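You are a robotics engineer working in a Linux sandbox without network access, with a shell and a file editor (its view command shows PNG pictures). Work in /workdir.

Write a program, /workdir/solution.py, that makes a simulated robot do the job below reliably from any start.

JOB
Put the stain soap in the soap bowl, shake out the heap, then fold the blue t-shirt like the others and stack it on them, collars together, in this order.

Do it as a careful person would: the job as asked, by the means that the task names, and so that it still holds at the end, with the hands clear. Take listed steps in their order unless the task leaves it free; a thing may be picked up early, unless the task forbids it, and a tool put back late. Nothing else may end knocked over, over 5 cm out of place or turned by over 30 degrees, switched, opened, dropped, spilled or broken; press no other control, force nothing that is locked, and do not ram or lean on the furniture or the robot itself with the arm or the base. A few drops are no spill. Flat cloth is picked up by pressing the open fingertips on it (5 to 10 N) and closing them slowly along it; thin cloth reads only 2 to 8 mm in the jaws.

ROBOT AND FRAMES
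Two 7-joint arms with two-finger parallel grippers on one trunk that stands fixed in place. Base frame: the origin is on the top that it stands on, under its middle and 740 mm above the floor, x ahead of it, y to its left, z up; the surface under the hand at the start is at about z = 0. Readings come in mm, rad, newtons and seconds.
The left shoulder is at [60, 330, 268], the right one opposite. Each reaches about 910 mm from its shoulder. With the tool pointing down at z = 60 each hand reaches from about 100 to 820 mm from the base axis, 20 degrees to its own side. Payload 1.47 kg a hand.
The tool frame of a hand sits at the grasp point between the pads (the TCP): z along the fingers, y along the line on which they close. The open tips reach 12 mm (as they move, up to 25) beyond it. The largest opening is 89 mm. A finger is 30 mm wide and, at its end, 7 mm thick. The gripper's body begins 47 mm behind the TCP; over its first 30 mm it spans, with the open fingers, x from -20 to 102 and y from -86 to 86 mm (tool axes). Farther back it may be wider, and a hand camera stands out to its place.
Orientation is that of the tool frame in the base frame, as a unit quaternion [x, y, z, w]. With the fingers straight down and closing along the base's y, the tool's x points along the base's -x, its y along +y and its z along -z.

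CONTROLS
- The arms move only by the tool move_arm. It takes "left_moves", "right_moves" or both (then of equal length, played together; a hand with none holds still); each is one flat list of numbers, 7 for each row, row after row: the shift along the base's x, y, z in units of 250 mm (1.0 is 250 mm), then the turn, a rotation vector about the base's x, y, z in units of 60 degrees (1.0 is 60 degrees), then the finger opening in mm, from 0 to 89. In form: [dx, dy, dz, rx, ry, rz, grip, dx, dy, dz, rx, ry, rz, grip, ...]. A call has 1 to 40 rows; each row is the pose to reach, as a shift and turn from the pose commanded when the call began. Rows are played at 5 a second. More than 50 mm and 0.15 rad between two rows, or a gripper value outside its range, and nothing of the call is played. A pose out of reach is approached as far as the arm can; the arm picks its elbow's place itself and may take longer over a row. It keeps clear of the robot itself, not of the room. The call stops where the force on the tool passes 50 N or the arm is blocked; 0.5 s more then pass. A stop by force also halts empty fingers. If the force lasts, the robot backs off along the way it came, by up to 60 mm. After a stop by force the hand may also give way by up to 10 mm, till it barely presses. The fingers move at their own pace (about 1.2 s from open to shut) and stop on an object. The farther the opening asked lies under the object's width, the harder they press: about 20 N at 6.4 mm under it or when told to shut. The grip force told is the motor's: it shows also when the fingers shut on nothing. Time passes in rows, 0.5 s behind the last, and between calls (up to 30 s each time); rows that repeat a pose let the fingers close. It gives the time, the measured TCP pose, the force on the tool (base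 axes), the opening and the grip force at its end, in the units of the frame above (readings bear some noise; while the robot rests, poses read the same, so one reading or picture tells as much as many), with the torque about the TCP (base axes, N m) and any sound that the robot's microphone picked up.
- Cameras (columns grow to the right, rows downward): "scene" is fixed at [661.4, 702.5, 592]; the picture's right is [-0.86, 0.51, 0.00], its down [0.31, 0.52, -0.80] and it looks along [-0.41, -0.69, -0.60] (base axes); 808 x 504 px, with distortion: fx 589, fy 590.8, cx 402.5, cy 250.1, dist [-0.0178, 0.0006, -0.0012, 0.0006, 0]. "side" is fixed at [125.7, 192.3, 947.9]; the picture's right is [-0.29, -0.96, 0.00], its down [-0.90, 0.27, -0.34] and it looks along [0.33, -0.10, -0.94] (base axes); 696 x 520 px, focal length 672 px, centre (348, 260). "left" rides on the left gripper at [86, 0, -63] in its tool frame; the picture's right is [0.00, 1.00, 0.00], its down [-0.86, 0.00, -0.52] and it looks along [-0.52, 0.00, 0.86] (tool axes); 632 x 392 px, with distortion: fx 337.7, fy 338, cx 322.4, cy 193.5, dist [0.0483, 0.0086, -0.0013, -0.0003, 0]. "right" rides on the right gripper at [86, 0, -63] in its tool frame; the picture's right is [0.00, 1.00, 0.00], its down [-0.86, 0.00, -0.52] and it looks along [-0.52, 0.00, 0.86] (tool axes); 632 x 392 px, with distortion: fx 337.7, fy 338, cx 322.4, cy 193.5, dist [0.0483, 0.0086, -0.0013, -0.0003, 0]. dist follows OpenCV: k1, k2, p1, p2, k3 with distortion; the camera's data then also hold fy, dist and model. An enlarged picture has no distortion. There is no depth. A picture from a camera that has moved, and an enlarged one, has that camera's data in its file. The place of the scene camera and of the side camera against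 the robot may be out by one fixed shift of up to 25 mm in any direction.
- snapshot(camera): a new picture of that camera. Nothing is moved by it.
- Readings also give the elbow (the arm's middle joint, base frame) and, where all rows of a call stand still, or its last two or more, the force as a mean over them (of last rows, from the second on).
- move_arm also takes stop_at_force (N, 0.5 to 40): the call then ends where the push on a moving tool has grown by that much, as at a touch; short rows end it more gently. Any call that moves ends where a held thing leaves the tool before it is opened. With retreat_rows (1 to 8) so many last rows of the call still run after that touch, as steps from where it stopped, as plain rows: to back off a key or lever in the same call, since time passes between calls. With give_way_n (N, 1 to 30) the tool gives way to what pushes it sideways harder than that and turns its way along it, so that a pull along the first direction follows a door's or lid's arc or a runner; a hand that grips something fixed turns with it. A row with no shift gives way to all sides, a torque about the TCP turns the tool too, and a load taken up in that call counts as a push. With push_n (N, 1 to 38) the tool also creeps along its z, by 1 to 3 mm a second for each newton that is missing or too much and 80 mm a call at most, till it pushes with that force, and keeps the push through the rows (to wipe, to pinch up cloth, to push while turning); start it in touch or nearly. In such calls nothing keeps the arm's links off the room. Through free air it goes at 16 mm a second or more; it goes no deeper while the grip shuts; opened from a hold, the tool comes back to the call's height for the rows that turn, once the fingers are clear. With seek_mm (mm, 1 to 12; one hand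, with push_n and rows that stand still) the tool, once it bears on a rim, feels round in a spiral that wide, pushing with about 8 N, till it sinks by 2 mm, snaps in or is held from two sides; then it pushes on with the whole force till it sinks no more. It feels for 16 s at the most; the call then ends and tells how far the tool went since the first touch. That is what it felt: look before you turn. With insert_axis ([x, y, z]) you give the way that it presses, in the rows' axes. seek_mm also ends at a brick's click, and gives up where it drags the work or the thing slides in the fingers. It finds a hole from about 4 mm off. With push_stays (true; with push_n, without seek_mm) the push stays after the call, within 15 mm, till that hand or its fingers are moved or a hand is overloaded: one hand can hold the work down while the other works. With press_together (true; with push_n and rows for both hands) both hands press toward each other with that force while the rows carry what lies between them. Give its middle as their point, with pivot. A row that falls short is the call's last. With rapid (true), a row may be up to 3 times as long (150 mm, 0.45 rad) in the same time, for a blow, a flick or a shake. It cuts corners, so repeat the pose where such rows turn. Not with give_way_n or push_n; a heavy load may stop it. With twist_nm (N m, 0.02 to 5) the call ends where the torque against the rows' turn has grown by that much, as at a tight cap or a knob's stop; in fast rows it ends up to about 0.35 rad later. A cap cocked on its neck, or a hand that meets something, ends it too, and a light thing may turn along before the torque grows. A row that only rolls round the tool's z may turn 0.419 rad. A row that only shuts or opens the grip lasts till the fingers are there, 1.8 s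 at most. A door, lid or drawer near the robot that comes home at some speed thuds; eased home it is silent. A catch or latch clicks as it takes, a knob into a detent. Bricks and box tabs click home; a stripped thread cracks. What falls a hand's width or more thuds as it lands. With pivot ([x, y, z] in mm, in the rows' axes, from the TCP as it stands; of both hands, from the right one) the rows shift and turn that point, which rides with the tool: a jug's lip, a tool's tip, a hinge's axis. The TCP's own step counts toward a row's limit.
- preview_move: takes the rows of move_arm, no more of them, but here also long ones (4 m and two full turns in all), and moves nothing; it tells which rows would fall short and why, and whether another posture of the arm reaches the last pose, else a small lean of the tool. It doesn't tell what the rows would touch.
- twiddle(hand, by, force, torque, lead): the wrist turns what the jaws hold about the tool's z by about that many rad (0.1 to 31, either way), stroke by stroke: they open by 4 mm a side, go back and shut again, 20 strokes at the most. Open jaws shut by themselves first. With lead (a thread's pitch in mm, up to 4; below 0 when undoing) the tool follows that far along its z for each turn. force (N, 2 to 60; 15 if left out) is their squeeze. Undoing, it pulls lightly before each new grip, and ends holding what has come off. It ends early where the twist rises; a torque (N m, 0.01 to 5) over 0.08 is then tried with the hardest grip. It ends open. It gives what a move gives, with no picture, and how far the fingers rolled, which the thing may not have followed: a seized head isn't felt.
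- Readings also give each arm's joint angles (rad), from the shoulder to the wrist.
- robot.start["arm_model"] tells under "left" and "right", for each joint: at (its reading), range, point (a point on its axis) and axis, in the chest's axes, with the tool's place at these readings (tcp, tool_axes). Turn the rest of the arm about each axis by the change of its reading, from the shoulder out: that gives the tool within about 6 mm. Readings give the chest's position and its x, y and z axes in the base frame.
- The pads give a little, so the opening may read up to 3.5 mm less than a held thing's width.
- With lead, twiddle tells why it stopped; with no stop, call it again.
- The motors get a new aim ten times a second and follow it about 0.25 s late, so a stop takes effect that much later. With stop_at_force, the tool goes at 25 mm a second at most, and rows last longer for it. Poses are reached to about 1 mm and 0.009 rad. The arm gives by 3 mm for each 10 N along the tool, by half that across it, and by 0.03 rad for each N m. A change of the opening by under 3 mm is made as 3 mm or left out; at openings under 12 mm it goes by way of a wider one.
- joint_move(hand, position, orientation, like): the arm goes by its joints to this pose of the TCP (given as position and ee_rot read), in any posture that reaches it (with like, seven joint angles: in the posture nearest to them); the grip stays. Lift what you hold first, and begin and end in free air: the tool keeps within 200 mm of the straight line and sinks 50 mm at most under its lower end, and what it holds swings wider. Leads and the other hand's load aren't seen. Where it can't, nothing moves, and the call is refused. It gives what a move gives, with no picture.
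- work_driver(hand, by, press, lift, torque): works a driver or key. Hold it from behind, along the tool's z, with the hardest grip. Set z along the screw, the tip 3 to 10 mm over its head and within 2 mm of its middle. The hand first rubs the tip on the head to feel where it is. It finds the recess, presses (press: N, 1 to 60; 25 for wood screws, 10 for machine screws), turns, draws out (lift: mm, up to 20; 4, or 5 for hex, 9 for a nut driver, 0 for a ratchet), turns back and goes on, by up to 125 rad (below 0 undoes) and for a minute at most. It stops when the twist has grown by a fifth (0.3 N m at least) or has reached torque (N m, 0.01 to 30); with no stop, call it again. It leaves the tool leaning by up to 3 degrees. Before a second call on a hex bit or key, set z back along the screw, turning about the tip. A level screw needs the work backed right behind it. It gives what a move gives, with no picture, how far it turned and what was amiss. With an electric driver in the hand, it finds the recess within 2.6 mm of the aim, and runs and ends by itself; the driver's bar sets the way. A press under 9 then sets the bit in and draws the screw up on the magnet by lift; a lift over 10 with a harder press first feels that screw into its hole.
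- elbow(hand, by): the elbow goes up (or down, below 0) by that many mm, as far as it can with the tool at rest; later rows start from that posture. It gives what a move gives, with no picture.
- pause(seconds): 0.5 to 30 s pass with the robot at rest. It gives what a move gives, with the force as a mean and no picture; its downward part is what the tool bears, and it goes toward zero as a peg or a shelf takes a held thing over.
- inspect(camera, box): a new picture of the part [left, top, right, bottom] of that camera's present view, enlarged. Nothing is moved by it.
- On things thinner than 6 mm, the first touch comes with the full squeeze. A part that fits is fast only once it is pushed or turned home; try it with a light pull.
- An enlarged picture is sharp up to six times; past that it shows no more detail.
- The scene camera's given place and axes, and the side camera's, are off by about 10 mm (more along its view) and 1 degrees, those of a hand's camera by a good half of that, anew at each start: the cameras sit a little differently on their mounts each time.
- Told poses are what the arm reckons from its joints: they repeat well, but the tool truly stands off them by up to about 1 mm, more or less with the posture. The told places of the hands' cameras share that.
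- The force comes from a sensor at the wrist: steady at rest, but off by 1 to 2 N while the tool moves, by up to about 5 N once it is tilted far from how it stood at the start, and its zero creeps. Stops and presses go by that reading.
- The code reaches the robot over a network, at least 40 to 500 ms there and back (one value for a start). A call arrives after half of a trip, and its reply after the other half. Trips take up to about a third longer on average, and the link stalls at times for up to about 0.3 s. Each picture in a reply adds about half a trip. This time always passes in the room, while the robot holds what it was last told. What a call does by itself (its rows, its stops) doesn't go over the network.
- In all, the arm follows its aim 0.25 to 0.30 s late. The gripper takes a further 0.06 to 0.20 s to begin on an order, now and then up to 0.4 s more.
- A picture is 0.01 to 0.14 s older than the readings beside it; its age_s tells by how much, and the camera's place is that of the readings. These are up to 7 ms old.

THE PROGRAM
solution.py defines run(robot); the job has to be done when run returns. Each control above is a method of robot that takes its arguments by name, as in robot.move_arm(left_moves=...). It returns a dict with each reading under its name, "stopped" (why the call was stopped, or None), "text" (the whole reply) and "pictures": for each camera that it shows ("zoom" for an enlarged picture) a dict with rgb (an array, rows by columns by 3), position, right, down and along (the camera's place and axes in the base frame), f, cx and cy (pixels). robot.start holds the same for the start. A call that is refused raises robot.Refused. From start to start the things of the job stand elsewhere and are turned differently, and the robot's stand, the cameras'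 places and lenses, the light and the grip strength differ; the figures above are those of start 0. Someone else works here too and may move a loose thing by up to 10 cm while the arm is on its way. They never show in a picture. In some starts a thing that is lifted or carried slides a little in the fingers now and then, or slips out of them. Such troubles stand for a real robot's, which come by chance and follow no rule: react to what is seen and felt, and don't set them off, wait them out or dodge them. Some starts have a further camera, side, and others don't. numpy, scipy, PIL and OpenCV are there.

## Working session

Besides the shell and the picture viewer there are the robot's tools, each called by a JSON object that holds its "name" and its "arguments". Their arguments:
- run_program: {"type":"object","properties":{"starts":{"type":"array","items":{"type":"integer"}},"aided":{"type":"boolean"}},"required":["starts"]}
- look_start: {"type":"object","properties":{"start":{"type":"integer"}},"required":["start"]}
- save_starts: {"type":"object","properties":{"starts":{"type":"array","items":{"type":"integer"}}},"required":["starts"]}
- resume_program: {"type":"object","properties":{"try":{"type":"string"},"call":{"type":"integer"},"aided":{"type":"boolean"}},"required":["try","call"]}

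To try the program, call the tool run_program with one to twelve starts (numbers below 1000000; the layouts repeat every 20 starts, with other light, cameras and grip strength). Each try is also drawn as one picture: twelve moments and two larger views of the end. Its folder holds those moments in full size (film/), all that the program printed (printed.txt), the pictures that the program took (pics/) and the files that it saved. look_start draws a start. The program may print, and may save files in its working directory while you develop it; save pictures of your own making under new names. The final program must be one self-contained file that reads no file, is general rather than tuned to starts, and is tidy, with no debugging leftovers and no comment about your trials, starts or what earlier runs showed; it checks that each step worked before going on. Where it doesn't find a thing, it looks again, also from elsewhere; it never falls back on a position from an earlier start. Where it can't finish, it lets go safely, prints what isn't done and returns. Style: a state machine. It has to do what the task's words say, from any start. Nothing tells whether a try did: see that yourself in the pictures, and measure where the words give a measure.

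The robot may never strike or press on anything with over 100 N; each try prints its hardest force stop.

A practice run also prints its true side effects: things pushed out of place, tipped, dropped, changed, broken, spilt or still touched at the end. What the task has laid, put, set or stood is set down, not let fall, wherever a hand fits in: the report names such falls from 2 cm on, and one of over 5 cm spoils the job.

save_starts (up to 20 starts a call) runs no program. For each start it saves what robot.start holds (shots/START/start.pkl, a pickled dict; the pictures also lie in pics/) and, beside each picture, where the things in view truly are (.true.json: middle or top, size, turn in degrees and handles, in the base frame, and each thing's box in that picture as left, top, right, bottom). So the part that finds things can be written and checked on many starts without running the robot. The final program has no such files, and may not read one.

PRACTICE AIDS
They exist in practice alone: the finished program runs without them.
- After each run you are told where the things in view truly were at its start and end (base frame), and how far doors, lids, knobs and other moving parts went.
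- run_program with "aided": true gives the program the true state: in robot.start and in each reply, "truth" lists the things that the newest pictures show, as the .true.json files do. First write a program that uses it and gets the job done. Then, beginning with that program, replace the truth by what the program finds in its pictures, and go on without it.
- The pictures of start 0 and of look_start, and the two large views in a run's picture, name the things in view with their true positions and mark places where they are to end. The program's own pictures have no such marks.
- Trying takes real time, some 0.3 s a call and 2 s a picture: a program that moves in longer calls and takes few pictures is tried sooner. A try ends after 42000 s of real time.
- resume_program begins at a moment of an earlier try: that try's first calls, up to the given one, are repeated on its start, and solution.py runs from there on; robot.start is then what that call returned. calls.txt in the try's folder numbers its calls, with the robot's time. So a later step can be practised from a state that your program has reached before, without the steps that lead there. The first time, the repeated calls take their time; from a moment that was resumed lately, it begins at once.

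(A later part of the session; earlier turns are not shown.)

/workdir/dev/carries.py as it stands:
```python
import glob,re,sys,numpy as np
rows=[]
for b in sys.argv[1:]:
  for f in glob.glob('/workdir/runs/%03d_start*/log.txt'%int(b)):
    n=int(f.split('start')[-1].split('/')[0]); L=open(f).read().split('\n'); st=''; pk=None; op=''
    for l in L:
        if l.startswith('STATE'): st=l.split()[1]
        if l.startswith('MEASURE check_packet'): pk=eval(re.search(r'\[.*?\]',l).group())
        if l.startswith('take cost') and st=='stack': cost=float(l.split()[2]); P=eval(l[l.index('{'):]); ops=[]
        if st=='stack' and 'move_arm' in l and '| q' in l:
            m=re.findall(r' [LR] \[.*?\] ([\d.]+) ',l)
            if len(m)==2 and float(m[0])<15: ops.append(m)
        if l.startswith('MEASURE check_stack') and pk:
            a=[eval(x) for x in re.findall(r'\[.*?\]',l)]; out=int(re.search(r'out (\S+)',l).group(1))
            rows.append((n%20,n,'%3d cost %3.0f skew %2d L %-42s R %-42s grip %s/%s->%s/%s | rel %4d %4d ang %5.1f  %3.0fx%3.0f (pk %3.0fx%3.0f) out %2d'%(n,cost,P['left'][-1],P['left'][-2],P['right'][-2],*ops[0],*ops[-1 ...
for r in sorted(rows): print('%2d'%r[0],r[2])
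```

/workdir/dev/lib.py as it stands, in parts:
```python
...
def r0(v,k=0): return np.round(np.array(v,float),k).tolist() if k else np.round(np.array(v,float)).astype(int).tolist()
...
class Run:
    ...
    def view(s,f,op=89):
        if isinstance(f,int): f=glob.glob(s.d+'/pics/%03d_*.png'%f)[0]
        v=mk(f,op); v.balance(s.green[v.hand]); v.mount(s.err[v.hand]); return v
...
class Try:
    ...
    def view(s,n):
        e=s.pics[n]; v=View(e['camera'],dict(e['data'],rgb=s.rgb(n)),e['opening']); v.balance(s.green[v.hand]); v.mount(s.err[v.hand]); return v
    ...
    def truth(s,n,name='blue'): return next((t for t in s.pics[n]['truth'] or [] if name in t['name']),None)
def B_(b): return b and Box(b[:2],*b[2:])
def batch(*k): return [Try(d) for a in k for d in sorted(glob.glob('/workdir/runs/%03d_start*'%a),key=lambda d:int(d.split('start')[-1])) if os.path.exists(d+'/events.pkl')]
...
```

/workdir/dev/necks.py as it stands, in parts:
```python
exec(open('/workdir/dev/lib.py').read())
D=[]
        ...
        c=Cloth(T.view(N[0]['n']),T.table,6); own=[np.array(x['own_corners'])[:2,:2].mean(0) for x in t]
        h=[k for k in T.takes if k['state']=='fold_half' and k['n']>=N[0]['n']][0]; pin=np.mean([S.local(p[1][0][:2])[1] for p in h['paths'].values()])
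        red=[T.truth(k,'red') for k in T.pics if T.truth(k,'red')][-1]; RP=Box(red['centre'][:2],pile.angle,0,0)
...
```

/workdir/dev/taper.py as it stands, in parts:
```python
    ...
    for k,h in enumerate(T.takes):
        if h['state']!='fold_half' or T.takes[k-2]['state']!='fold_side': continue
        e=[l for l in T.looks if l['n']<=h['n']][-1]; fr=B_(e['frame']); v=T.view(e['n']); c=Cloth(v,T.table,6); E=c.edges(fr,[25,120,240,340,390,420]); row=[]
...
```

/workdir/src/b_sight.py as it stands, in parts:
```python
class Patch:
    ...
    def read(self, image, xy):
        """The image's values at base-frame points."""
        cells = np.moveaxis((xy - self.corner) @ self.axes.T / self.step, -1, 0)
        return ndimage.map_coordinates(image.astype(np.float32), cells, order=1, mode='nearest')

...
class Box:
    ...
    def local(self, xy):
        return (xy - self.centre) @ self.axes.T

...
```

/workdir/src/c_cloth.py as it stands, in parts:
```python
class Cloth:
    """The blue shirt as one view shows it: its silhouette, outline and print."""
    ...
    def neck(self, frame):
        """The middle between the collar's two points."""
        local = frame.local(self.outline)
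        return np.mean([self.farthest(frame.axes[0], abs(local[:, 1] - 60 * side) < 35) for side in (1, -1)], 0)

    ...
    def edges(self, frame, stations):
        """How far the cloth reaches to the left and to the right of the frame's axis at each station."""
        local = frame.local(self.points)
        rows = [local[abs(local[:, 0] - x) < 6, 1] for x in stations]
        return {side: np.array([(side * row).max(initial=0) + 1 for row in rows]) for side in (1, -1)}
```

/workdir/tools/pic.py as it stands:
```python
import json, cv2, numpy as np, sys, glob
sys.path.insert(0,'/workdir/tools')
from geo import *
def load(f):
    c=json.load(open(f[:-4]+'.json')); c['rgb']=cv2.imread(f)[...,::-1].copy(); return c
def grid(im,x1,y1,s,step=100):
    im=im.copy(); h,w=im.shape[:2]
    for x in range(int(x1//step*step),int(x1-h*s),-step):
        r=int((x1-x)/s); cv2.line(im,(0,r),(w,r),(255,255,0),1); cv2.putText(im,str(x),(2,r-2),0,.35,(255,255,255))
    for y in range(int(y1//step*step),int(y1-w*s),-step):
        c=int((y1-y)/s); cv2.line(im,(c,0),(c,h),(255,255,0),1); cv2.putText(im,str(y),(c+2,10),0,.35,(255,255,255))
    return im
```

```bash
cd /workdir && python dev/necks.py 15 17 2>&1 | tail -30; python dev/carries.py 15 16 17 18
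```

```text
  80 strip true    7 seen    7 pinch mid    5 | after half: in strip   13 in packet   11 | stack: own   10 red   16 | corner mids   -3   -2   -4 | pile seen  -1   1 | stack at   6   3
  81 strip true    4 seen    5 pinch mid   -1 | after half: in strip    3 in packet    3 | stack: own   -6 red    9 | corner mids   -1    0   -5 | pile seen   0   3 | stack at  -2   0
  83 strip true    3 seen    1 pinch mid    5 | after half: in strip    3 in packet    2 | stack: own    9 red   18 | corner mids    4   -5   -1 | pile seen   0   0 | stack at  -4   9
  85 strip true    7 seen    8 pinch mid    3 | after half: in strip   10 in packet    4 | stack: own    6 red    3 | corner mids    1   -4    3 | pile seen   0   1 | stack at -14  -3
  87 strip true   -2 seen   -5 pinch mid  -19 | after half: in strip    3 in packet   15 | stack: own    8 red   12 | corner mids    4    7    8 | pile seen   0   0 | stack at   4  -3
  88 strip true    1 seen    1 pinch mid    0 | after half: in strip    3 in packet    2 | stack: own    6 red    2 | corner mids    2    0    4 | pile seen   0   2 | stack at -21  -1
  90 strip true   -3 seen   -5 pinch mid   -5 | after half: in strip    0 in packet   -3 | stack: own    0 red    3 | corner mids   -2   -3   -3 | pile seen  -2   0 | stack at -25   0
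  95 strip true   -4 seen   -4 pinch mid    2 | after half: in strip   -2 in packet   -3 | stack: own   -4 red    4 | corner mids    2   -4   -9 | pile seen   0   2 | stack at   5  11
  96 strip true    7 seen    7 pinch mid   -1 | after half: in strip    7 in packet   11 | stack: own    7 red   14 | corner mids   -1    0   -1 | pile seen   0   3 | stack at  -1   0
  98 strip true    0 seen    1 pinch mid   -3 | after half: in strip    3 in packet    4 | stack: own   12 red    9 | corner mids   -2   -1    5 | pile seen   1   1 | stack at -16  -4
 102 strip true   10 seen   12 pinch mid    1 | after half: in strip   18 in packet   16 | stack: own   24 red   23 | corner mids    0   -4    5 | pile seen   0   1 | stack at  11   2
 104 strip true   -4 seen   -5 pinch mid    4 | after half: in strip   -6 in packet  -13 | stack: own  -11 red   -9 | corner mids    5    1    2 | pile seen  -1   2 | stack at   8   3
 106 strip true   10 seen   11 pinch mid    2 | after half: in strip   12 in packet   10 | stack: own    9 red    9 | corner mids   -6   -4   -3 | pile seen  -1   2 | stack at   8   5
 109 strip true    6 seen    4 pinch mid    0 | after half: in strip    6 in packet    4 | stack: own    7 red    8 | corner mids    1   -4    0 | pile seen   0   0 | stack at   1   4
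 111 strip true    1 seen    3 pinch mid   -1 | after half: in strip    0 in packet    3 | stack: own   12 red   13 | corner mids    0    3    2 | pile seen   2   1 | stack at   8   4
 112 strip true    7 seen   -5 pinch mid   -3 | after half: in strip    3 in packet   10 | stack: own   15 red   15 | corner mids    2    3   10 | pile seen  -1   1 | stack at   5  -2
 113 strip true    9 seen   10 pinch mid    7 | after half: in strip    2 in packet    3 | stack: own   10 red   13 | corner mids    5   -3   -1 | pile seen  -1   1 | stack at   0   7
 114 strip true    5 seen    5 pinch mid   -1 | after half: in strip    7 in packet    9 | stack: own    6 red   10 | corner mids    0   -2    3 | pile seen  -1   2 | stack at   4   3
 117 strip true   12 seen   13 pinch mid    0 | after half: in strip   17 in packet   21 | stack: own   15 red   27 | corner mids   -1   -5  -11 | pile seen  -1   3 | stack at   1   5
 122 strip true   21 seen   20 pinch mid    9 | after half: in strip   23 in packet   20 | stack: own   27 red   21 | corner mids    1    0    5 | pile seen   0   0 | stack at  -4  -5
 299 strip true    7 seen    5 pinch mid    5 | after half: in strip   13 in packet   19 | stack: own   20 red   24 | corner mids    0   -5   -2 | pile seen   0   3 | stack at   7   4
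[ 5.3  4.5  0.6  6.9  7.4  9.  12.1  0.6 -1.6  0.3 -0.5  1.8 -0.8  2.3] [ 6.3  6.9  5.8  7.3  8.4  9.1  8.4  3.   3.6  5.4  1.2  1.1 10.1  4.5]
 0  80 cost  16 skew  0 L [5, 2, -7, 34, -3, -10, 18, -2, -6]        R [8, 2, 3, 34, 2, 4, 15, 5, 4]              grip 9.2/9.2->8.4/8.0 | rel    8    2 ang  -0.9  231x227 (pk 236x220) out  7
 0 300 cost  18 skew  0 L [4, 0, -12, 30, -16, -19, 32, 0, -19]      R [8, 2, 3, 34, 2, 4, 15, 5, 4]              grip 8.4/8.4->7.7/7.7 | rel    5    2 ang   1.0  234x208 (pk 240x205) out  8
 1  81 cost  24 skew  0 L [-1, 0, -20, 23, -2, -21, 36, 1, -22]      R [6, 2, 4, 25, 10, 5, 9, 13, 5]             grip 7.2/10.0->5.2/8.8 | rel   -2   -4 ang  -8.3  230x245 (pk 234x227) out 13
 1 301 cost  25 skew  0 L [-1, 0, -20, 23, -2, -21, 36, 1, -22]      R [6, 2, 4, 25, 10, 5, 9, 13, 5]             grip 7.3/8.7->5.9/8.1 | rel   11    0 ang  -4.0  219x227 (pk 233x218) out 12
 2 102 cost  90 skew 24 L [-6, -6, -6, 22, -30, -2, -11, -33, -4]    R [9, -15, 22, 61, -30, 17, 49, -24, 20]     grip 6.5/7.8->5.9/7.1 | rel   11    1 ang   1.5  228x211 (pk 239x209) out 15
 2 122 cost  66 skew 24 L [2, -1, 11, 8, -30, -4, -27, -35, 20]      R [5, -8, -4, 39, -50, -1, 54, -36, 1]       grip 8.4/9.2->7.6/8.4 | rel   -4   -5 ang   0.6  226x211 (pk 232x202) out  7
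 2 302 cost  74 skew 24 L [-1, -8, 19, 28, -19, 23, -15, -31, 24]    R [-3, -12, -6, 48, -43, -14, 44, -17, -8]   grip 4.5/7.2->3.5/6.1 | rel   22   19 ang   0.7  213x205 (pk 239x194) out 20
 2 302 cost  84 skew 24 L [-2, -12, -1, 16, -28, 10, -19, -29, -4]   R [3, -17, -14, 48, -37, -19, 34, -22, -23]  grip 8.3/8.3->6.7/7.2 | rel    6    6 ang  -1.5  224x222 (pk 237x209) out 11
 3  83 cost  55 skew 24 L [3, -7, 14, 50, -39, 33, 26, -39, 20]      R [-4, -5, 0, 14, -7, 3, 15, 0, 4]           grip 6.5/8.1->5.9/6.5 | rel   -4    9 ang   0.3  231x229 (pk 240x226) out 12
 3 303 cost  52 skew 24 L [5, -5, 16, 58, -37, 15, 17, -40, 15]      R [-6, -4, 4, 28, 0, 12, 17, 3, 3]           grip 8.3/4.5->7.7/4.0 | rel    6    8 ang  11.7  216x223 (pk 240x208) out 15
 3 303 cost  55 skew 12 L [5, -7, 12, 51, -46, 20, 29, -33, 9]       R [-5, -5, 4, 14, -2, -3, 15, 0, 4]          grip 8.0/6.4->6.4/4.8 | rel    6    3 ang   6.4  229x209 (pk 242x203) out 14
 4 104 cost  18 skew  0 L [5, 4, -7, 35, -21, -11, 20, -10, -14]     R [5, 6, 0, 33, -10, 0, 14, -4, -2]          grip 10.4/8.1->9.2/6.8 | rel   10    2 ang   1.4  233x194 (pk 239x198) out 17
 5  85 cost  46 skew  0 L [6, -7, 26, 31, -62, 21, 1, -50, 27]       R [2, -7, 5, 18, 4, -1, 20, 8, 4]            grip 9.6/7.5->8.8/6.8 | rel  -14   -5 ang  -0.4  232x222 (pk 238x218) out 10
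 5 305 cost  48 skew  0 L [7, -5, -22, 4, -63, -21, -5, -47, -22]    R [-3, -3, 0, 21, 4, 0, 22, -1, 0]           grip 7.6/8.4->7.3/7.6 | rel    6    2 ang  -1.6  230x214 (pk 235x206) out 10
 6 106 cost  22 skew  0 L [5, -5, -11, 47, -28, -26, 20, -5, -11]    R [8, -2, 13, 26, -2, 12, 14, -2, 20]        grip 6.8/9.9->4.8/9.2 | rel   10    2 ang   2.4  222x213 (pk 235x207) out 12
 7  87 cost  31 skew  0 L [3, -7, -15, 18, -41, -33, -4, -28, -20]   R [6, -5, 5, 14, 10, 13, 20, 5, -1]          grip 8.8/8.4->7.7/7.7 | rel    4   -3 ang  -3.7  230x239 (pk 238x233) out 12
 7 307 cost  29 skew  0 L [8, 0, -20, 12, -38, -23, -12, -30, -23]   R [7, 0, 13, 27, 8, 8, 19, 8, 18]            grip 7.9/8.4->7.7/7.9 | rel    0    5 ang   3.0  231x225 (pk 237x216) out  6
 8  88 cost  47 skew 24 L [6, -8, -4, 46, -48, -1, 24, -31, -10]     R [8, -4, 20, 14, -4, 20, 8, -6, 19]         grip 9.0/7.4->8.2/7.0 | rel  -21   -4 ang   1.5  228x229 (pk 237x219) out 13
 8 308 cost  44 skew 24 L [9, -8, -7, 50, -47, -6, 24, -31, -10]     R [8, -5, 20, 18, 7, 20, 8, -6, 19]          grip 9.1/7.6->8.4/7.2 | rel    3    0 ang   3.6  230x220 (pk 234x208) out 11
 9 109 cost  40 skew 24 L [4, -5, -16, 61, -7, -20, 22, -16, -14]    R [0, -4, 4, 26, -3, 6, 9, 6, 0]             grip 7.6/6.8->6.0/5.2 | rel    2    5 ang   2.2  233x215 (pk 239x208) out  7
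10  90 cost  22 skew  0 L [5, 0, -16, 14, -41, -27, 20, -12, -19]    R [5, 1, 1, 32, -5, 0, 13, 2, -2]            grip 8.0/10.4->7.2/9.2 | rel  -23    0 ang  -1.5  225x216 (pk 238x214) out  9
10 310 cost  22 skew  0 L [5, 0, -16, 14, -41, -27, 20, -12, -19]    R [5, 4, 4, 38, -5, -4, 18, 3, 4]            grip 8.4/9.7->7.6/8.4 | rel    2   -2 ang  -4.0  232x222 (pk 237x214) out  7
11 111 cost  40 skew 12 L [3, -7, -11, 16, -60, -16, 3, -49, -10]    R [6, -4, 8, 16, -2, -1, 23, -2, 17]         grip 8.9/7.9->7.9/7.7 | rel    5    3 ang   1.9  231x218 (pk 235x210) out  9
12 112 cost 105 skew 12 L [-6, -3, 0, 30, -34, 13, -21, -44, 6]      R [-2, -13, -12, 32, -64, -38, 31, -40, -17] grip 6.4/10.4->5.3/8.7 | rel    7   -4 ang  -1.6  227x225 (pk 230x205) out  8
12 312 cost  72 skew 12 L [7, -4, 3, 12, -30, 0, -23, -42, 8]        R [6, -14, -4, 40, -59, -2, 39, -28, -5]     grip 8.1/11.5->7.1/10.3 | rel   -1   -6 ang  -2.6  230x210 (pk 234x196) out 11
13 113 cost  41 skew 24 L [7, -5, -12, 43, -41, -25, 25, -39, -11]   R [6, -4, 8, 18, 1, -1, 29, 9, 17]           grip 8.8/8.8->7.5/8.0 | rel    1    6 ang   2.8  230x227 (pk 238x216) out  7
14 114 cost  34 skew 12 L [5, -7, -15, 47, -34, -24, 24, -23, -28]   R [10, -6, 13, 19, -12, 2, 10, 11, 20]       grip 8.4/8.0->7.2/7.6 | rel    6    1 ang  -0.4  231x219 (pk 236x207) out 10
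15  95 cost  34 skew  0 L [5, -5, -16, 21, -54, -6, 11, -34, -13]    R [-2, -3, 2, 18, 6, 1, 30, 10, 0]           grip 9.3/8.4->8.1/6.5 | rel    5    9 ang   1.2  228x223 (pk 236x216) out 11
15 315 cost  32 skew 12 L [6, -2, 17, 50, -40, 16, 17, -35, 12]      R [-1, -3, -2, 22, 6, -1, 16, 10, 0]         grip 9.2/7.7->8.4/7.3 | rel   -2    9 ang   5.4  226x207 (pk 236x214) out 11
16  96 cost  22 skew  0 L [2, 0, -20, 28, -25, -22, 19, -1, -27]     R [5, 1, 2, 32, 6, 1, 13, 8, 0]              grip 8.6/8.6->7.4/7.4 | rel    0   -3 ang  -3.3  232x228 (pk 238x223) out 12
16 316 cost  20 skew  0 L [1, -2, -12, 32, -1, -8, 23, 0, -10]       R [7, -1, 1, 8, 6, 1, 12, 8, 0]              grip 7.9/8.4->7.6/7.6 | rel    8    5 ang   1.8  230x220 (pk 237x207) out 11
17 117 cost  28 skew  0 L [2, 0, -18, 39, -36, -24, 15, 3, -20]      R [8, 2, 13, 13, 0, 8, 15, 8, 20]            grip 7.6/9.7->6.3/8.8 | rel    3    3 ang  -3.0  234x222 (pk 239x213) out  4
18  98 cost  20 skew  0 L [8, 0, 18, 33, -5, 14, 20, -15, 20]        R [6, 2, 1, 35, 15, -6, 13, 3, 0]            grip 9.7/10.3->8.7/8.7 | rel  -19   -6 ang  -0.8  230x224 (pk 236x220) out  9
18 318 cost  18 skew  0 L [8, 0, 18, 33, -5, 14, 20, -15, 20]        R [6, 2, 1, 35, 15, -6, 13, 3, 0]            grip 10.3/9.2->9.6/8.4 | rel    3   -6 ang  -0.5  235x211 (pk 235x210) out  7
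19 299 cost  32 skew 12 L [2, 0, 0, 40, -38, -12, 23, -2, -3]        R [8, 1, 11, 13, 2, 8, 15, -1, 20]           grip 8.8/8.8->6.7/8.4 | rel    8    1 ang   0.1  227x220 (pk 236x219) out  5
```

```bash
cd /workdir && python dev/taper.py 17 18; cat runs/018_start300/printed.txt; ls runs/018_start300
```

```text
[[-3.05433, 3.05433], [-2.02458, 2.05949], [-3.05433, 3.05433], [-0.05236, 3.15905], [-3.05433, 3.05433], [-1.65806, 3.10669], [-3.05433, 3.05433]]
 102 neck [469, 6] pinch [373, 210] line 96 edges [84, 94, 96, 94, 94, 93]        | pinch [327, -221] line 95 edges [96, 104, 107, 104, 104, 102] 
 104 neck [488, -10] pinch [374, 249] line 96 edges [78, 86, 87, 86, 86, 85]        | pinch [418, -149] line 95 edges [98, 105, 111, 126, 107, 102] 
 104 neck [468, 0] pinch [388, 203] line 96 edges [91, 93, 93, 92, 91, 90]        | pinch [365, -170] line 94 edges [81, 98, 98, 87, 82, 78]      
 106 neck [484, 0] pinch [401, 206] line 97 edges [83, 90, 89, 88, 87, 86]        | pinch [391, -206] line 97 edges [84, 99, 105, 106, 106, 105]  
 109 neck [484, -2] pinch [375, 247] line 96 edges [90, 92, 91, 92, 92, 91]        | pinch [388, -219] line 95 edges [79, 94, 100, 98, 99, 99]     
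 111 neck [484, 6] pinch [404, 207] line 96 edges [90, 96, 98, 98, 97, 96]        | pinch [369, -240] line 94 edges [98, 102, 101, 98, 98, 98]    
 112 neck [462, -9] pinch [355, 260] line 97 edges [84, 89, 90, 88, 85, 83]        | pinch [369, -206] line 95 edges [93, 100, 103, 101, 99, 99]   
 113 neck [482, -11] pinch [371, 249] line 96 edges [97, 100, 94, 86, 83, 82]       | pinch [396, -201] line 97 edges [88, 99, 107, 110, 112, 111]  
 114 neck [490, -5] pinch [404, 207] line 96 edges [84, 88, 90, 88, 87, 85]        | pinch [403, -193] line 94 edges [94, 102, 105, 106, 105, 106] 
 117 neck [485, 3] pinch [404, 207] line 97 edges [86, 91, 93, 91, 90, 89]        | pinch [367, -241] line 96 edges [97, 103, 105, 102, 102, 101] 
 122 neck [469, -1] pinch [395, 202] line 96 edges [86, 90, 91, 88, 88, 86]        | pinch [353, -242] line 95 edges [81, 95, 101, 100, 101, 102]  
 132 neck [476, 14] pinch [392, 201] line 96 edges [93, 95, 97, 96, 95, 96]        | pinch [380, -178] line 96 edges [77, 87, 88, 85, 82, 79]      
 299 neck [485, 0] pinch [375, 254] line 97 edges [88, 93, 97, 95, 96, 96]        | pinch [364, -242] line 92 edges [99, 103, 101, 99, 99, 98]    
 300 neck [486, 2] pinch [366, 252] line 97 edges [83, 88, 91, 91, 92, 92]        | pinch [394, -206] line 94 edges [102, 107, 107, 105, 104, 103]
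 300 neck [482, 20] pinch [401, 198] line 97 edges [86, 95, 101, 107, 112, 112]    | pinch [394, -192] line 92 edges [99, 98, 93, 83, 79, 75]      
 301 neck [488, -5] pinch [371, 253] line 97 edges [90, 97, 92, 88, 85, 82]        | pinch [364, -239] line 96 edges [95, 103, 111, 111, 112, 111] 
 302 neck [485, 11] pinch [406, 190] line 96 edges [86, 91, 94, 93, 94, 92]        | pinch [391, -179] line 91 edges [93, 95, 93, 85, 83, 81]      
 302 neck [481, -6] pinch [361, 219] line 96 edges [80, 94, 98, 97, 97, 96]        | pinch [367, -198] line 92 edges [94, 100, 100, 97, 95, 96]    
 303 neck [487, -6] pinch [366, 249] line 97 edges [80, 88, 89, 88, 88, 87]        | pinch [396, -210] line 95 edges [85, 100, 106, 106, 106, 106] 
 303 neck [488, 2] pinch [386, 212] line 97 edges [91, 95, 92, 88, 87, 85]        | pinch [406, -196] line 95 edges [84, 98, 102, 100, 100, 99]   
 305 neck [482, -6] pinch [371, 249] line 96 edges [88, 93, 92, 90, 89, 86]        | pinch [395, -199] line 95 edges [90, 99, 102, 99, 98, 98]     
 307 neck [485, 1] pinch [403, 206] line 97 edges [87, 94, 99, 99, 97, 95]        | pinch [370, -238] line 91 edges [104, 107, 105, 101, 100, 99] 
 308 neck [484, -3] pinch [373, 250] line 96 edges [89, 91, 92, 91, 92, 91]        | pinch [382, -216] line 94 edges [95, 100, 100, 99, 97, 97]    
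 310 neck [485, -3] pinch [376, 253] line 96 edges [84, 91, 96, 92, 93, 92]        | pinch [393, -208] line 93 edges [100, 107, 108, 106, 107, 106]
 312 neck [471, -1] pinch [390, 196] line 97 edges [77, 86, 89, 87, 86, 83]        | pinch [351, -239] line 95 edges [83, 96, 99, 97, 96, 96]      
 315 neck [485, -9] pinch [346, 233] line 97 edges [94, 102, 102, 97, 98, 96]      | pinch [393, -213] line 91 edges [87, 98, 101, 100, 100, 98]   
 316 neck [489, -4] pinch [375, 252] line 96 edges [98, 101, 95, 90, 86, 84]       | pinch [385, -228] line 96 edges [81, 92, 100, 102, 102, 103]  
 318 neck [485, -3] pinch [375, 248] line 96 edges [89, 93, 90, 88, 87, 86]        | pinch [393, -210] line 96 edges [104, 112, 112, 108, 107, 105]
calls.txt
events.pkl
film
film.png
log.txt
pics
printed.txt
solution.py
v001.png
v002.png
v006.png
v008.png
v010.png
v012.png
v015.png
v017.png
v019.png
v021.png
v025.png
v027.png
v031.png
v034.png
v038.png
v040.png
v045.png
v053.png
v055.png
v072.png
v076.png
v092.png
v106.png
v120.png
v134.png
v138.png
v140.png
v157.png
v174.png
v191.png
v212.png
v226.png
v240.png
v254.png
v258.png
v273.png
v275.png
```

```bash
cd /workdir && cat > dev/drift.py <<'EOF'
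exec(open('/workdir/dev/lib.py').read())
D=[]
for T in batch(*map(int,sys.argv[1:])):
    for k,h in enumerate(T.takes):
        if h['state']!='fold_half' or T.takes[k-2]['state']!='fold_side' or T.takes[k-3]['state']=='fold_side': continue
        L=[[l for l in T.looks if l['n']<=t['n']][-1] for t in T.takes[k-2:k+1]]; fr=B_(L[-1]['frame']); row=[]
        for l in L:
            c=Cloth(T.view(l['n']),T.table,5); E=c.edges(fr,[120,240,390]); row+= [fr.local(c.neck(fr))[1],*E[1],*E[-1]]
        D.append(row); print('%4s'%T.name,' | '.join('neck %3d L %3d %3d %3d R %3d %3d %3d'%tuple(row[i:i+7]) for i in (0,7,14)))
for f in (np.mean,np.std): row=f(D,0); print('    ',' | '.join('neck %3d L %3d %3d %3d R %3d %3d %3d'%tuple(np.round(row[i:i+7])) for i in (0,7,14)))
EOF
python dev/drift.py 17 18
```

```text
 102 neck   0 L 176 177 221 R 180 183 206 | neck  12 L 102 102  99 R 164 169 194 | neck   6 L  93  95  94 R 104 107 103
 104 neck   0 L 174 174 254 R 175 176 179 | neck   7 L  96  99 100 R 160 166 172 | neck  -9 L  86  87  85 R 105 111 106
 104 neck   0 L 175 174 220 R 173 176 189 | neck   9 L  98 103 102 R 162 165 181 | neck   0 L  93  92  91 R  97  98  82
 106 neck   0 L 177 177 222 R 175 181 233 | neck  11 L  97  99  96 R 160 167 223 | neck   0 L  90  89  86 R  98 104 106
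 109 neck   0 L 175 175 247 R 175 179 243 | neck   5 L 100 101 100 R 164 170 236 | neck  -1 L  91  90  92 R  94 100  99
 111 neck   0 L 177 177 222 R 177 182 263 | neck  11 L 106 105 104 R 161 166 242 | neck   5 L  96  98  97 R 101 101  97
 112 neck  -1 L 179 184 240 R 177 174 228 | neck   2 L  98 101  98 R 165 165 204 | neck  -8 L  89  89  85 R 100 102  99
 113 neck   0 L 174 174 237 R 174 178 222 | neck   3 L 105 105  96 R 160 168 218 | neck -11 L 100  94  83 R  99 107 111
 114 neck   0 L 176 175 222 R 175 178 219 | neck  12 L 102 106 102 R 159 164 208 | neck  -5 L  88  90  87 R 101 104 105
 117 neck   0 L 175 174 222 R 175 179 264 | neck   9 L  95  98  97 R 159 166 236 | neck   3 L  90  92  90 R 103 105 101
 122 neck   0 L 176 178 219 R 178 179 222 | neck  13 L  95 100  99 R 167 168 213 | neck   0 L  89  90  87 R  95 100 101
 132 neck   0 L 178 181 217 R 175 178 204 | neck  14 L 104 105  97 R 163 164 193 | neck  13 L  95  97  95 R  87  88  81
 299 neck   0 L 175 175 263 R 174 178 260 | neck  10 L 101 106 105 R 158 166 236 | neck   0 L  92  97  96 R 102 101  98
 300 neck   0 L 175 174 249 R 174 180 234 | neck  11 L 103 103 101 R 159 165 223 | neck   2 L  88  91  91 R 107 107 104
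 300 neck   0 L 175 177 216 R 175 176 220 | neck  15 L 102 105 105 R 159 161 210 | neck  19 L  94 100 112 R  98  92  78
 301 neck   0 L 175 175 254 R 178 177 246 | neck  10 L 102 102  97 R 165 167 231 | neck  -4 L  97  92  85 R 102 110 112
 302 neck   0 L 177 178 208 R 178 179 206 | neck  16 L 100 102 101 R 164 165 196 | neck  10 L  90  94  94 R  95  92  82
 302 neck   0 L 172 173 224 R 173 176 204 | neck   1 L 104 107 106 R 167 170 193 | neck  -6 L  93  98  97 R 100  99  95
 303 neck   0 L 173 173 246 R 172 178 235 | neck   7 L  97 101 100 R 164 170 228 | neck  -6 L  88  89  88 R 100 106 106
 303 neck   0 L 176 177 229 R 176 179 224 | neck  15 L 100 102  98 R 162 165 212 | neck   1 L  94  92  86 R  98 102  99
 305 neck   0 L 174 173 250 R 175 179 221 | neck   5 L 102 104 100 R 161 168 216 | neck  -6 L  93  92  88 R  99 101  98
 307 neck   0 L 176 173 221 R 176 179 264 | neck  11 L 106 110 107 R 158 164 230 | neck   0 L  94  98  98 R 107 105 100
 308 neck   0 L 175 174 256 R 174 179 240 | neck   6 L 103 104 102 R 162 169 232 | neck  -2 L  91  91  91 R  99 100  97
 310 neck   0 L 174 174 264 R 173 177 233 | neck   8 L 102 107 104 R 160 167 226 | neck  -3 L  91  95  93 R 107 108 106
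 312 neck   0 L 173 177 214 R 168 174 217 | neck  15 L  89  98 101 R 161 164 209 | neck   0 L  85  89  85 R  96  99  96
 315 neck   0 L 174 173 218 R 174 178 231 | neck   2 L 110 113 107 R 167 172 230 | neck  -8 L 101 102  98 R  97 101 100
 316 neck   0 L 176 177 259 R 176 170 252 | neck  12 L 109 103  97 R 167 165 249 | neck  -4 L 101  94  86 R  92 100 102
 318 neck   0 L 176 175 236 R 177 179 233 | neck   9 L  95 100  99 R 168 170 227 | neck  -2 L  93  90  86 R 111 111 107
     neck   0 L 176 176 234 R 176 178 229 | neck  10 L 101 104 101 R 163 167 217 | neck  -1 L  93  94  91 R 100 103 100
     neck   0 L   2   2  17 R   2   2  21 | neck   4 L   5   4   3 R   3   2  19 | neck   7 L   4   4   6 R   5   5   9
```

View /workdir/view/a.png

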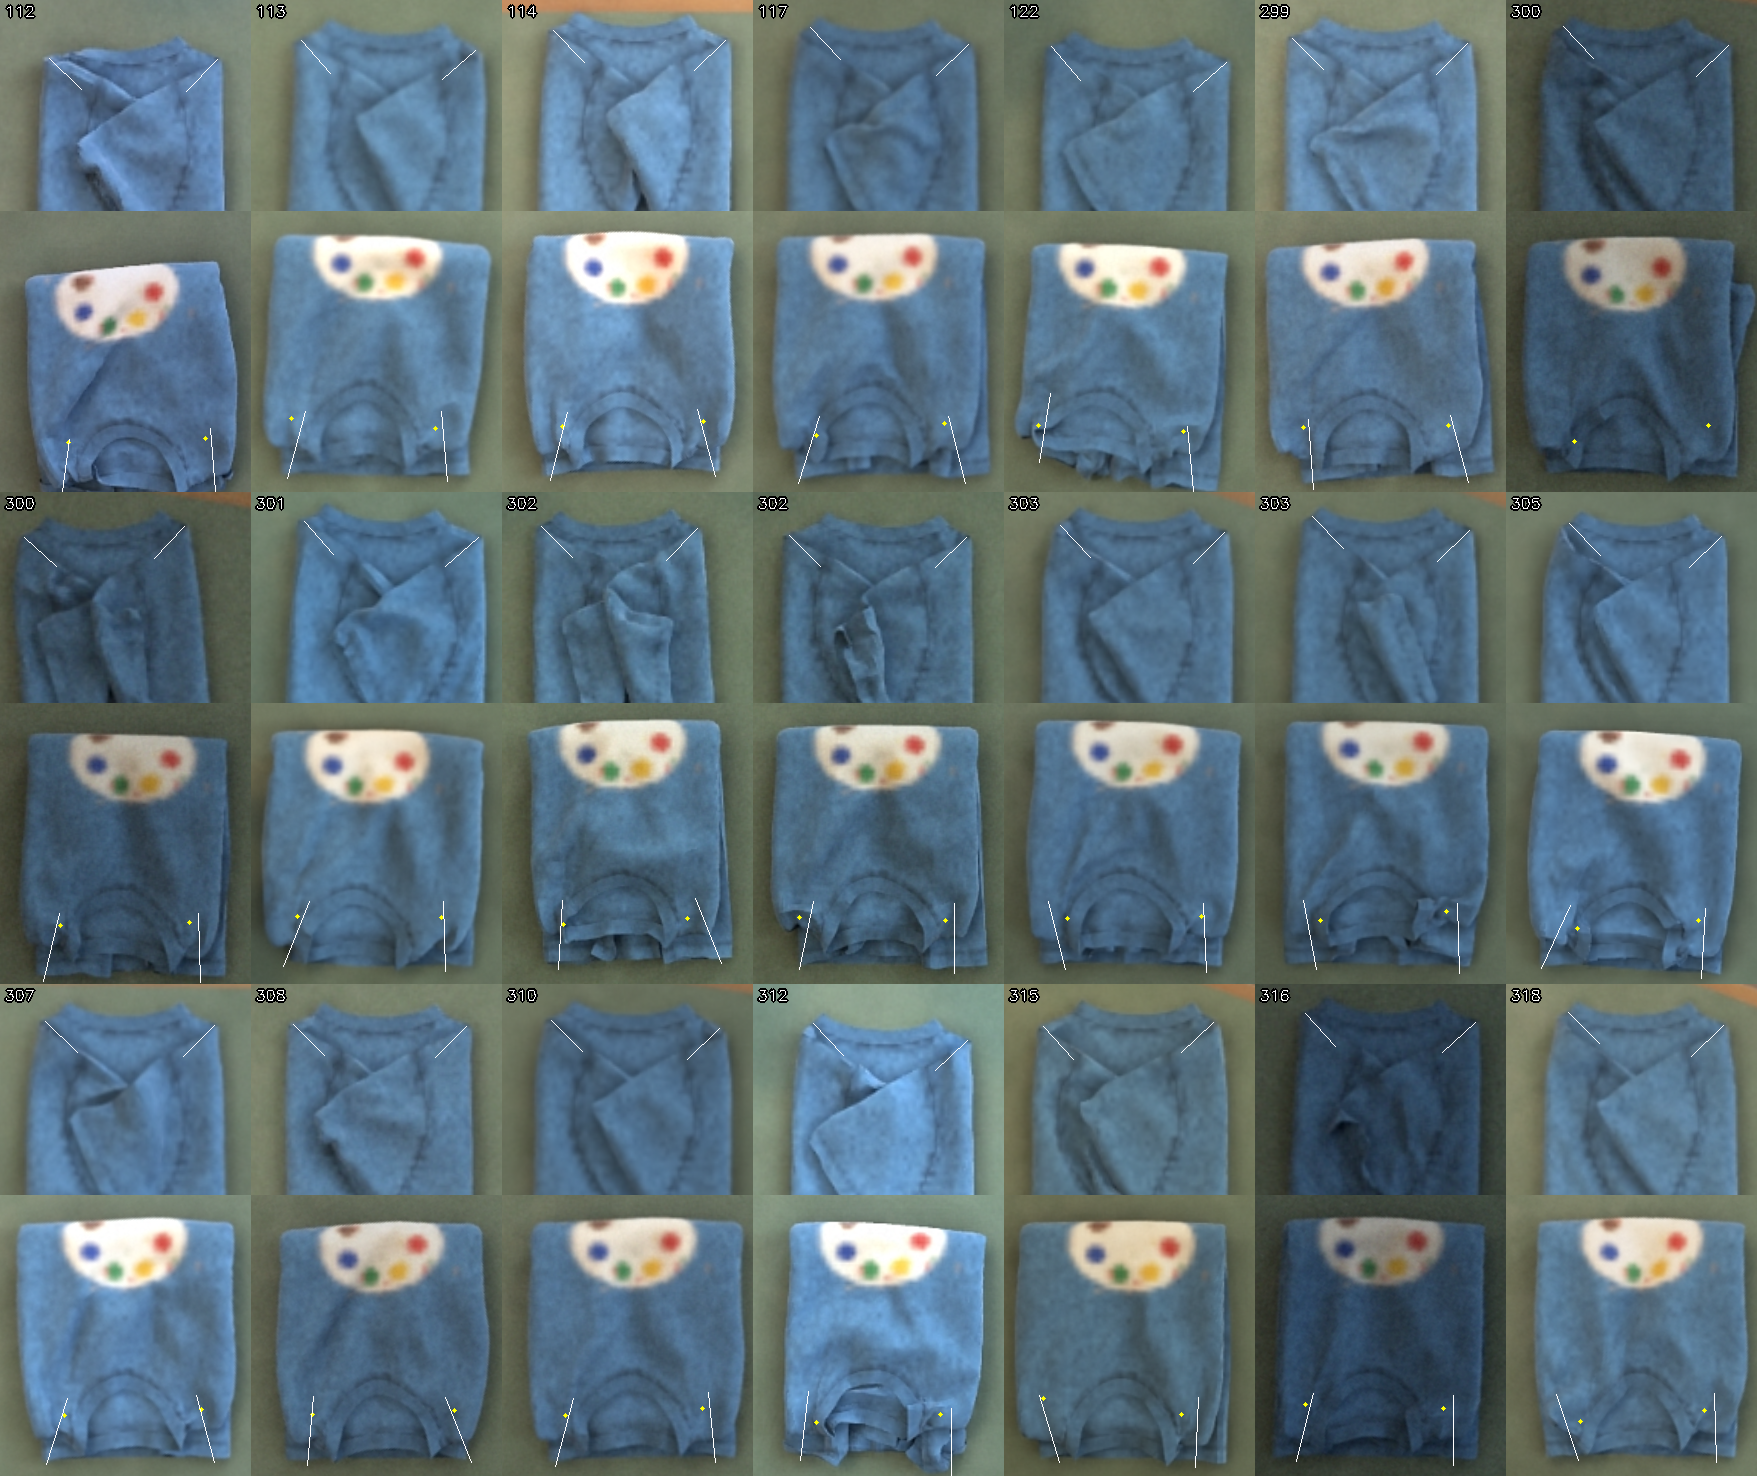

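```bash
cd /workdir && cat > dev/tops.py <<'EOF'
exec(open('/workdir/dev/lib.py').read())
for T in batch(*map(int,sys.argv[1:])):
    row=[]
    for m in [e for e in T.E if e['kind']=='measure']:
        l=[l for l in T.looks if l['n']<=m['n']][-1]; t=T.truth(l['n'])
        if t: row.append('%s top %.0f size %s'%(m['state'][6:],t['top_z'],r0(t['size'])))
    print(T.name,' | '.join(row))
print(json.dumps(t)); print(json.dumps([T.truth(k,'red') for k in T.pics if T.truth(k,'red')][-1])); print([x['name'] for x in T.pics[l['n']]['truth']])
EOF
python dev/tops.py 15 17; cat runs/017_start109/printed.txt
```

```text
Trouble in carrying the soap: stopped in row 4 (right hand): the held thing left the tool; the commanded pose is now the measured oneTraceback (most recent call last):
  File "/workdir/dev/tops.py", line 6, in <module>
    if t: row.append('%s top %.0f size %s'%(m['state'][6:],t['top_z'],r0(t['size'])))
                                                                         ~^^^^^^^^
KeyError: 'size'
```

```bash
cd /workdir && sed -i "s/'%s top %.0f size %s'%(m\['state'\]\[6:\],t\['top_z'\],r0(t\['size'\]))/'%s top %.0f'%(m['state'][6:],t['top_z'])/" dev/tops.py && python dev/tops.py 15 17
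```

```text
80 sides top 30 | packet top 41 | stack top 86
81 sides top 44 | packet top 48 | stack top 87
82 sides top 37 | packet top 38
83 sides top 31 | packet top 38 | stack top 83
85 sides top 32 | packet top 38 | stack top 84
87 sides top 33 | packet top 43 | stack top 85
88 sides top 30 | packet top 53 | stack top 93
90 sides top 41 | packet top 42 | stack top 80
92 sides top 36
95 sides top 39 | packet top 53 | stack top 95
96 sides top 29 | packet top 35 | stack top 75
98 sides top 28 | packet top 48 | stack top 87
102 sides top 35 | packet top 41 | stack top 82
104 sides top 34 | packet top 45 | sides top 40 | packet top 41 | stack top 83
106 sides top 35 | packet top 46 | stack top 90
109 sides top 37 | packet top 39 | stack top 81
111 sides top 33 | packet top 45 | stack top 87
112 sides top 33 | packet top 40 | stack top 98
113 sides top 29 | packet top 40 | stack top 83
114 sides top 37 | packet top 43 | stack top 84
117 sides top 37 | packet top 40 | stack top 87
122 sides top 32 | packet top 44 | stack top 81
132 sides top 41
299 sides top 26 | packet top 46 | stack top 83
{"name": "blue painting t-shirt", "centre": [523.0, -411.0, 56.0], "corners": [[589.0, -535.0, 59.0], [641.0, -336.0, 71.0], [450.0, -279.0, 57.0], [382.0, -485.0, 45.0]], "top_z": 83.0, "own_corners": [[393.0, -427.0, 51.0], [408.0, -356.0, 58.0], [533.0, -434.0, 47.0], [561.0, -461.0, 48.0]], "lies_open": 0.28, "neck": [421.0, -362.0, 63.0]}
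{"name": "folded red t-shirt", "centre": [509.0, -409.0, 31.0], "size": [215.0, 244.0, 21.0], "yaw": 77.0, "tilt": 0, "foot_top_z": [21.0, 41.0]}
['stain soap', 'bowl', 'blue painting t-shirt', 'folded red t-shirt', 'soap bowl', 'folded yellow t-shirt']
```

```bash
cd /workdir && ls runs/017_start109/film runs/017_start109/pics | head -80; python -c "
import cv2,glob
for f in sorted(glob.glob('runs/017_start109/film/*'))[-3:]: print(f,cv2.imread(f).shape)"
```

```text
runs/017_start109/film:
00_0s.png
01_20s.png
02_37s.png
03_66s.png
04_101s.png
05_126s.png
06_151s.png
07_179s.png
08_217s.png
09_269s.png
10_320s.png
11_353s.png

runs/017_start109/pics:
000_left.json
000_left.png
000_right.json
000_right.png
000_scene.json
000_scene.png
000_side.json
000_side.png
001_left.json
001_left.png
002_right.json
002_right.png
007_left.json
007_left.png
009_left.json
009_left.png
012_left.json
012_left.png
014_left.json
014_left.png
018_right.json
018_right.png
020_right.json
020_right.png
023_right.json
023_right.png
025_right.json
025_right.png
030_right.json
030_right.png
033_right.json
033_right.png
042_left.json
042_left.png
047_right.json
047_right.png
049_right.json
049_right.png
055_right.json
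055_right.png
064_left.json
064_left.png
069_right.json
069_right.png
092_right.json
092_right.png
094_right.json
094_right.png
114_right.json
114_right.png
131_right.json
131_right.png
147_right.json
147_right.png
164_right.json
164_right.png
166_right.json
166_right.png
177_scene.json
177_scene.png
178_left.json
178_left.png
179_right.json
179_right.png
185_right.json
runs/017_start109/film/09_269s.png (400, 640, 3)
runs/017_start109/film/10_320s.png (400, 640, 3)
runs/017_start109/film/11_353s.png (400, 640, 3)
```

```bash
cd /workdir && python -c "
import cv2,glob,numpy as np
I=[cv2.imread(sorted(glob.glob('runs/017_start%d/film/*'%s))[-1]) for s in (102,104,106,109,111,112,113,114,117)]
cv2.imwrite('view/a.png',np.vstack([np.hstack(I[i:i+3]) for i in (0,3,6)]))"; python -c "
import cv2; print(cv2.imread('/workdir/runs/017_start109/film.png').shape)"
```

```text
(1000, 1280, 3)
```

View /workdir/view/a.png

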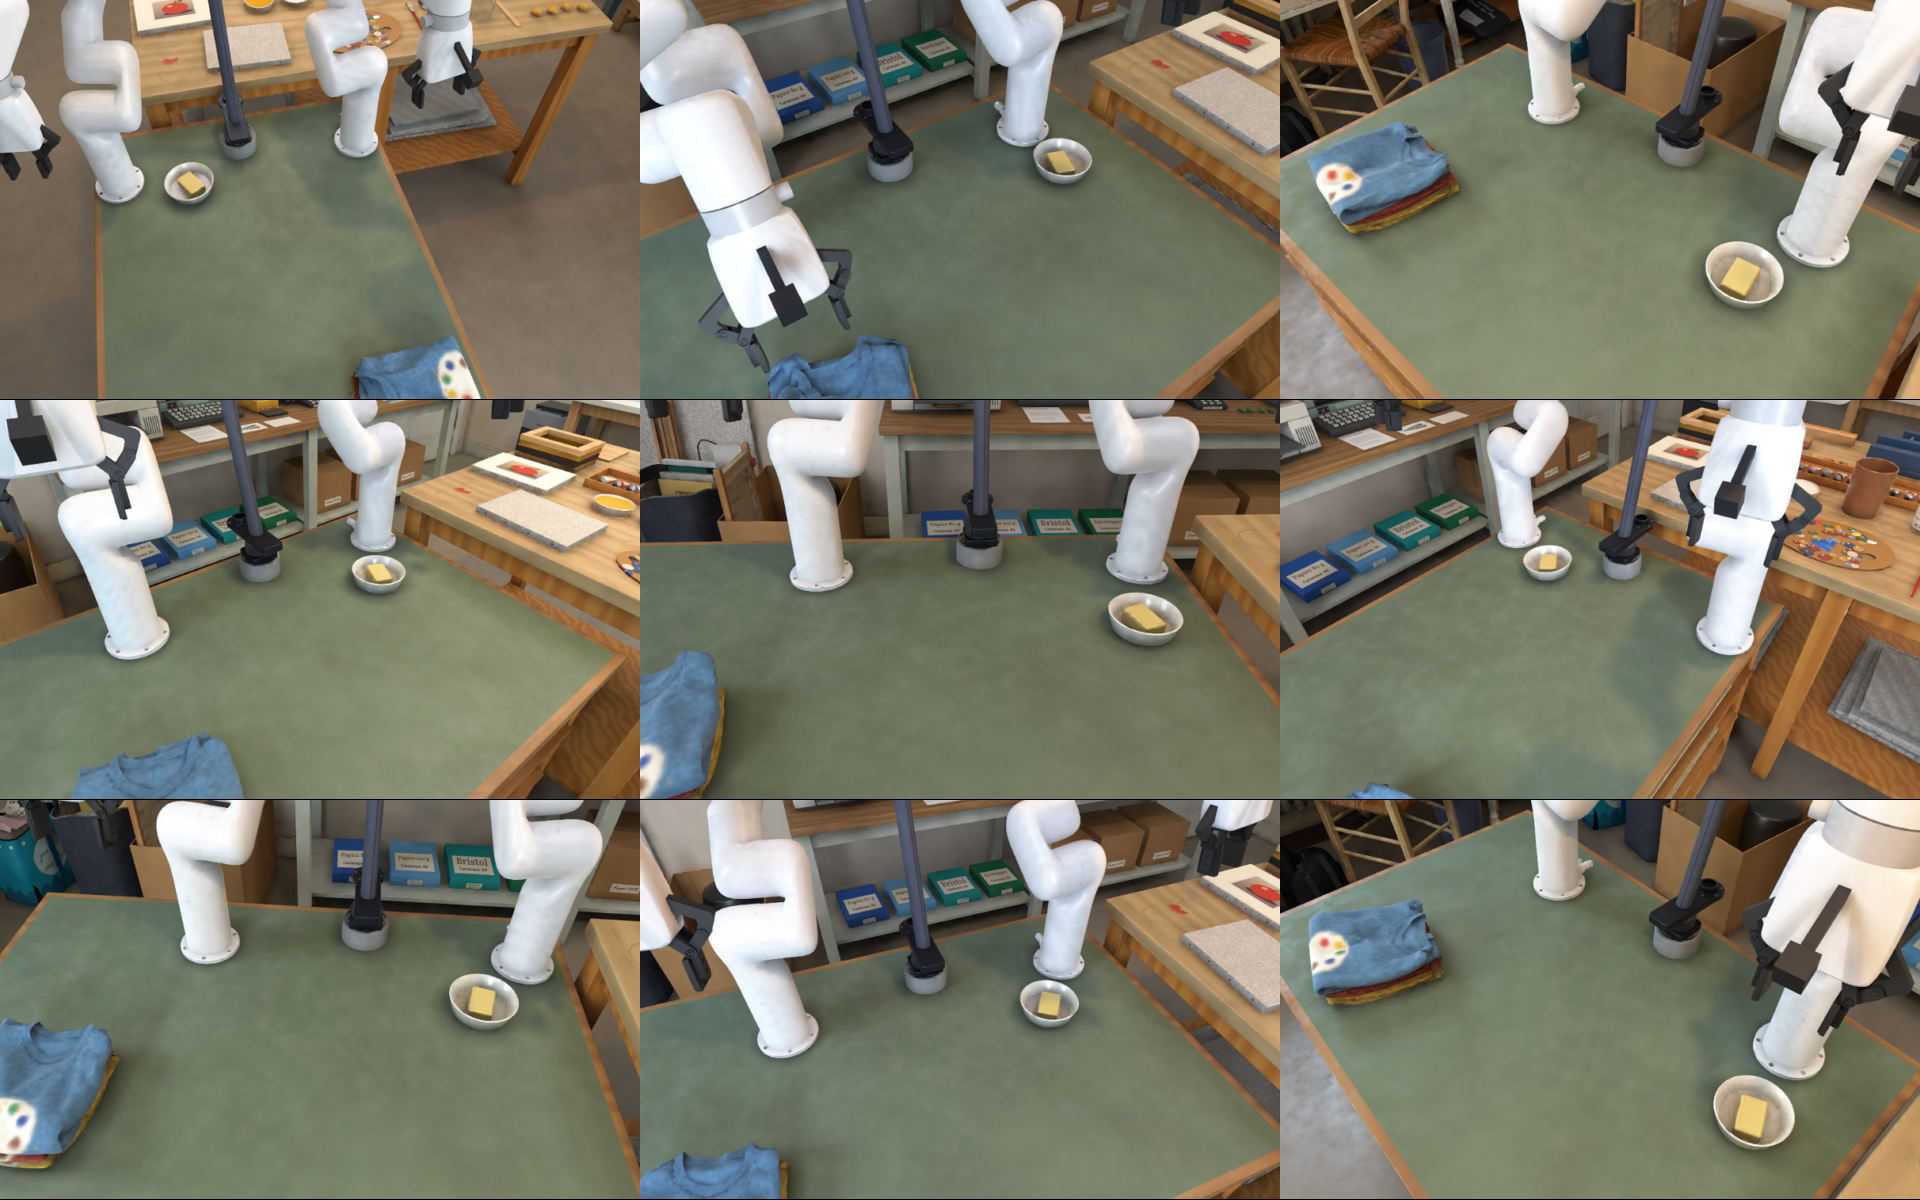

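```bash
cd /workdir && python - <<'EOF'
import cv2,glob,numpy as np
I=[]
for d in sorted(glob.glob('runs/01[578]_start*')):
    f=sorted(glob.glob(d+'/film/*'))[-1]; im=cv2.imread(f); b,g,r=[im[...,k].astype(float) for k in range(3)]
    m=((b>1.35*r)&(b>1.05*g)&(b>70)).astype(np.uint8); m[:90]=0
    m=cv2.morphologyEx(m,cv2.MORPH_OPEN,np.ones((9,9)))
    n,l,s,c=cv2.connectedComponentsWithStats(m)
    if n<2: continue
    k=1+s[1:,4].argmax(); x,y,w,h,a=s[k]
    if x<3 or y+h>396 or x+w>636 or a<3000: continue
    cx,cy=x+w//2,y+h//2+10; P=cv2.copyMakeBorder(im,200,200,200,200,0)[cy+200-75:cy+200+75,cx+200-100:cx+200+100]
    P=cv2.resize(P,None,fx=2.4,fy=2.4,interpolation=cv2.INTER_CUBIC); cv2.putText(P,d.split('/')[1],(4,16),0,.5,(255,255,255),1); I.append(P)
print(len(I)); I=I[:12]; I+=[I[0]*0]*(-len(I)%4)
cv2.imwrite('view/a.png',np.vstack([np.hstack(I[i:i+4]) for i in range(0,len(I),4)]))
EOF
```

```text
18
```

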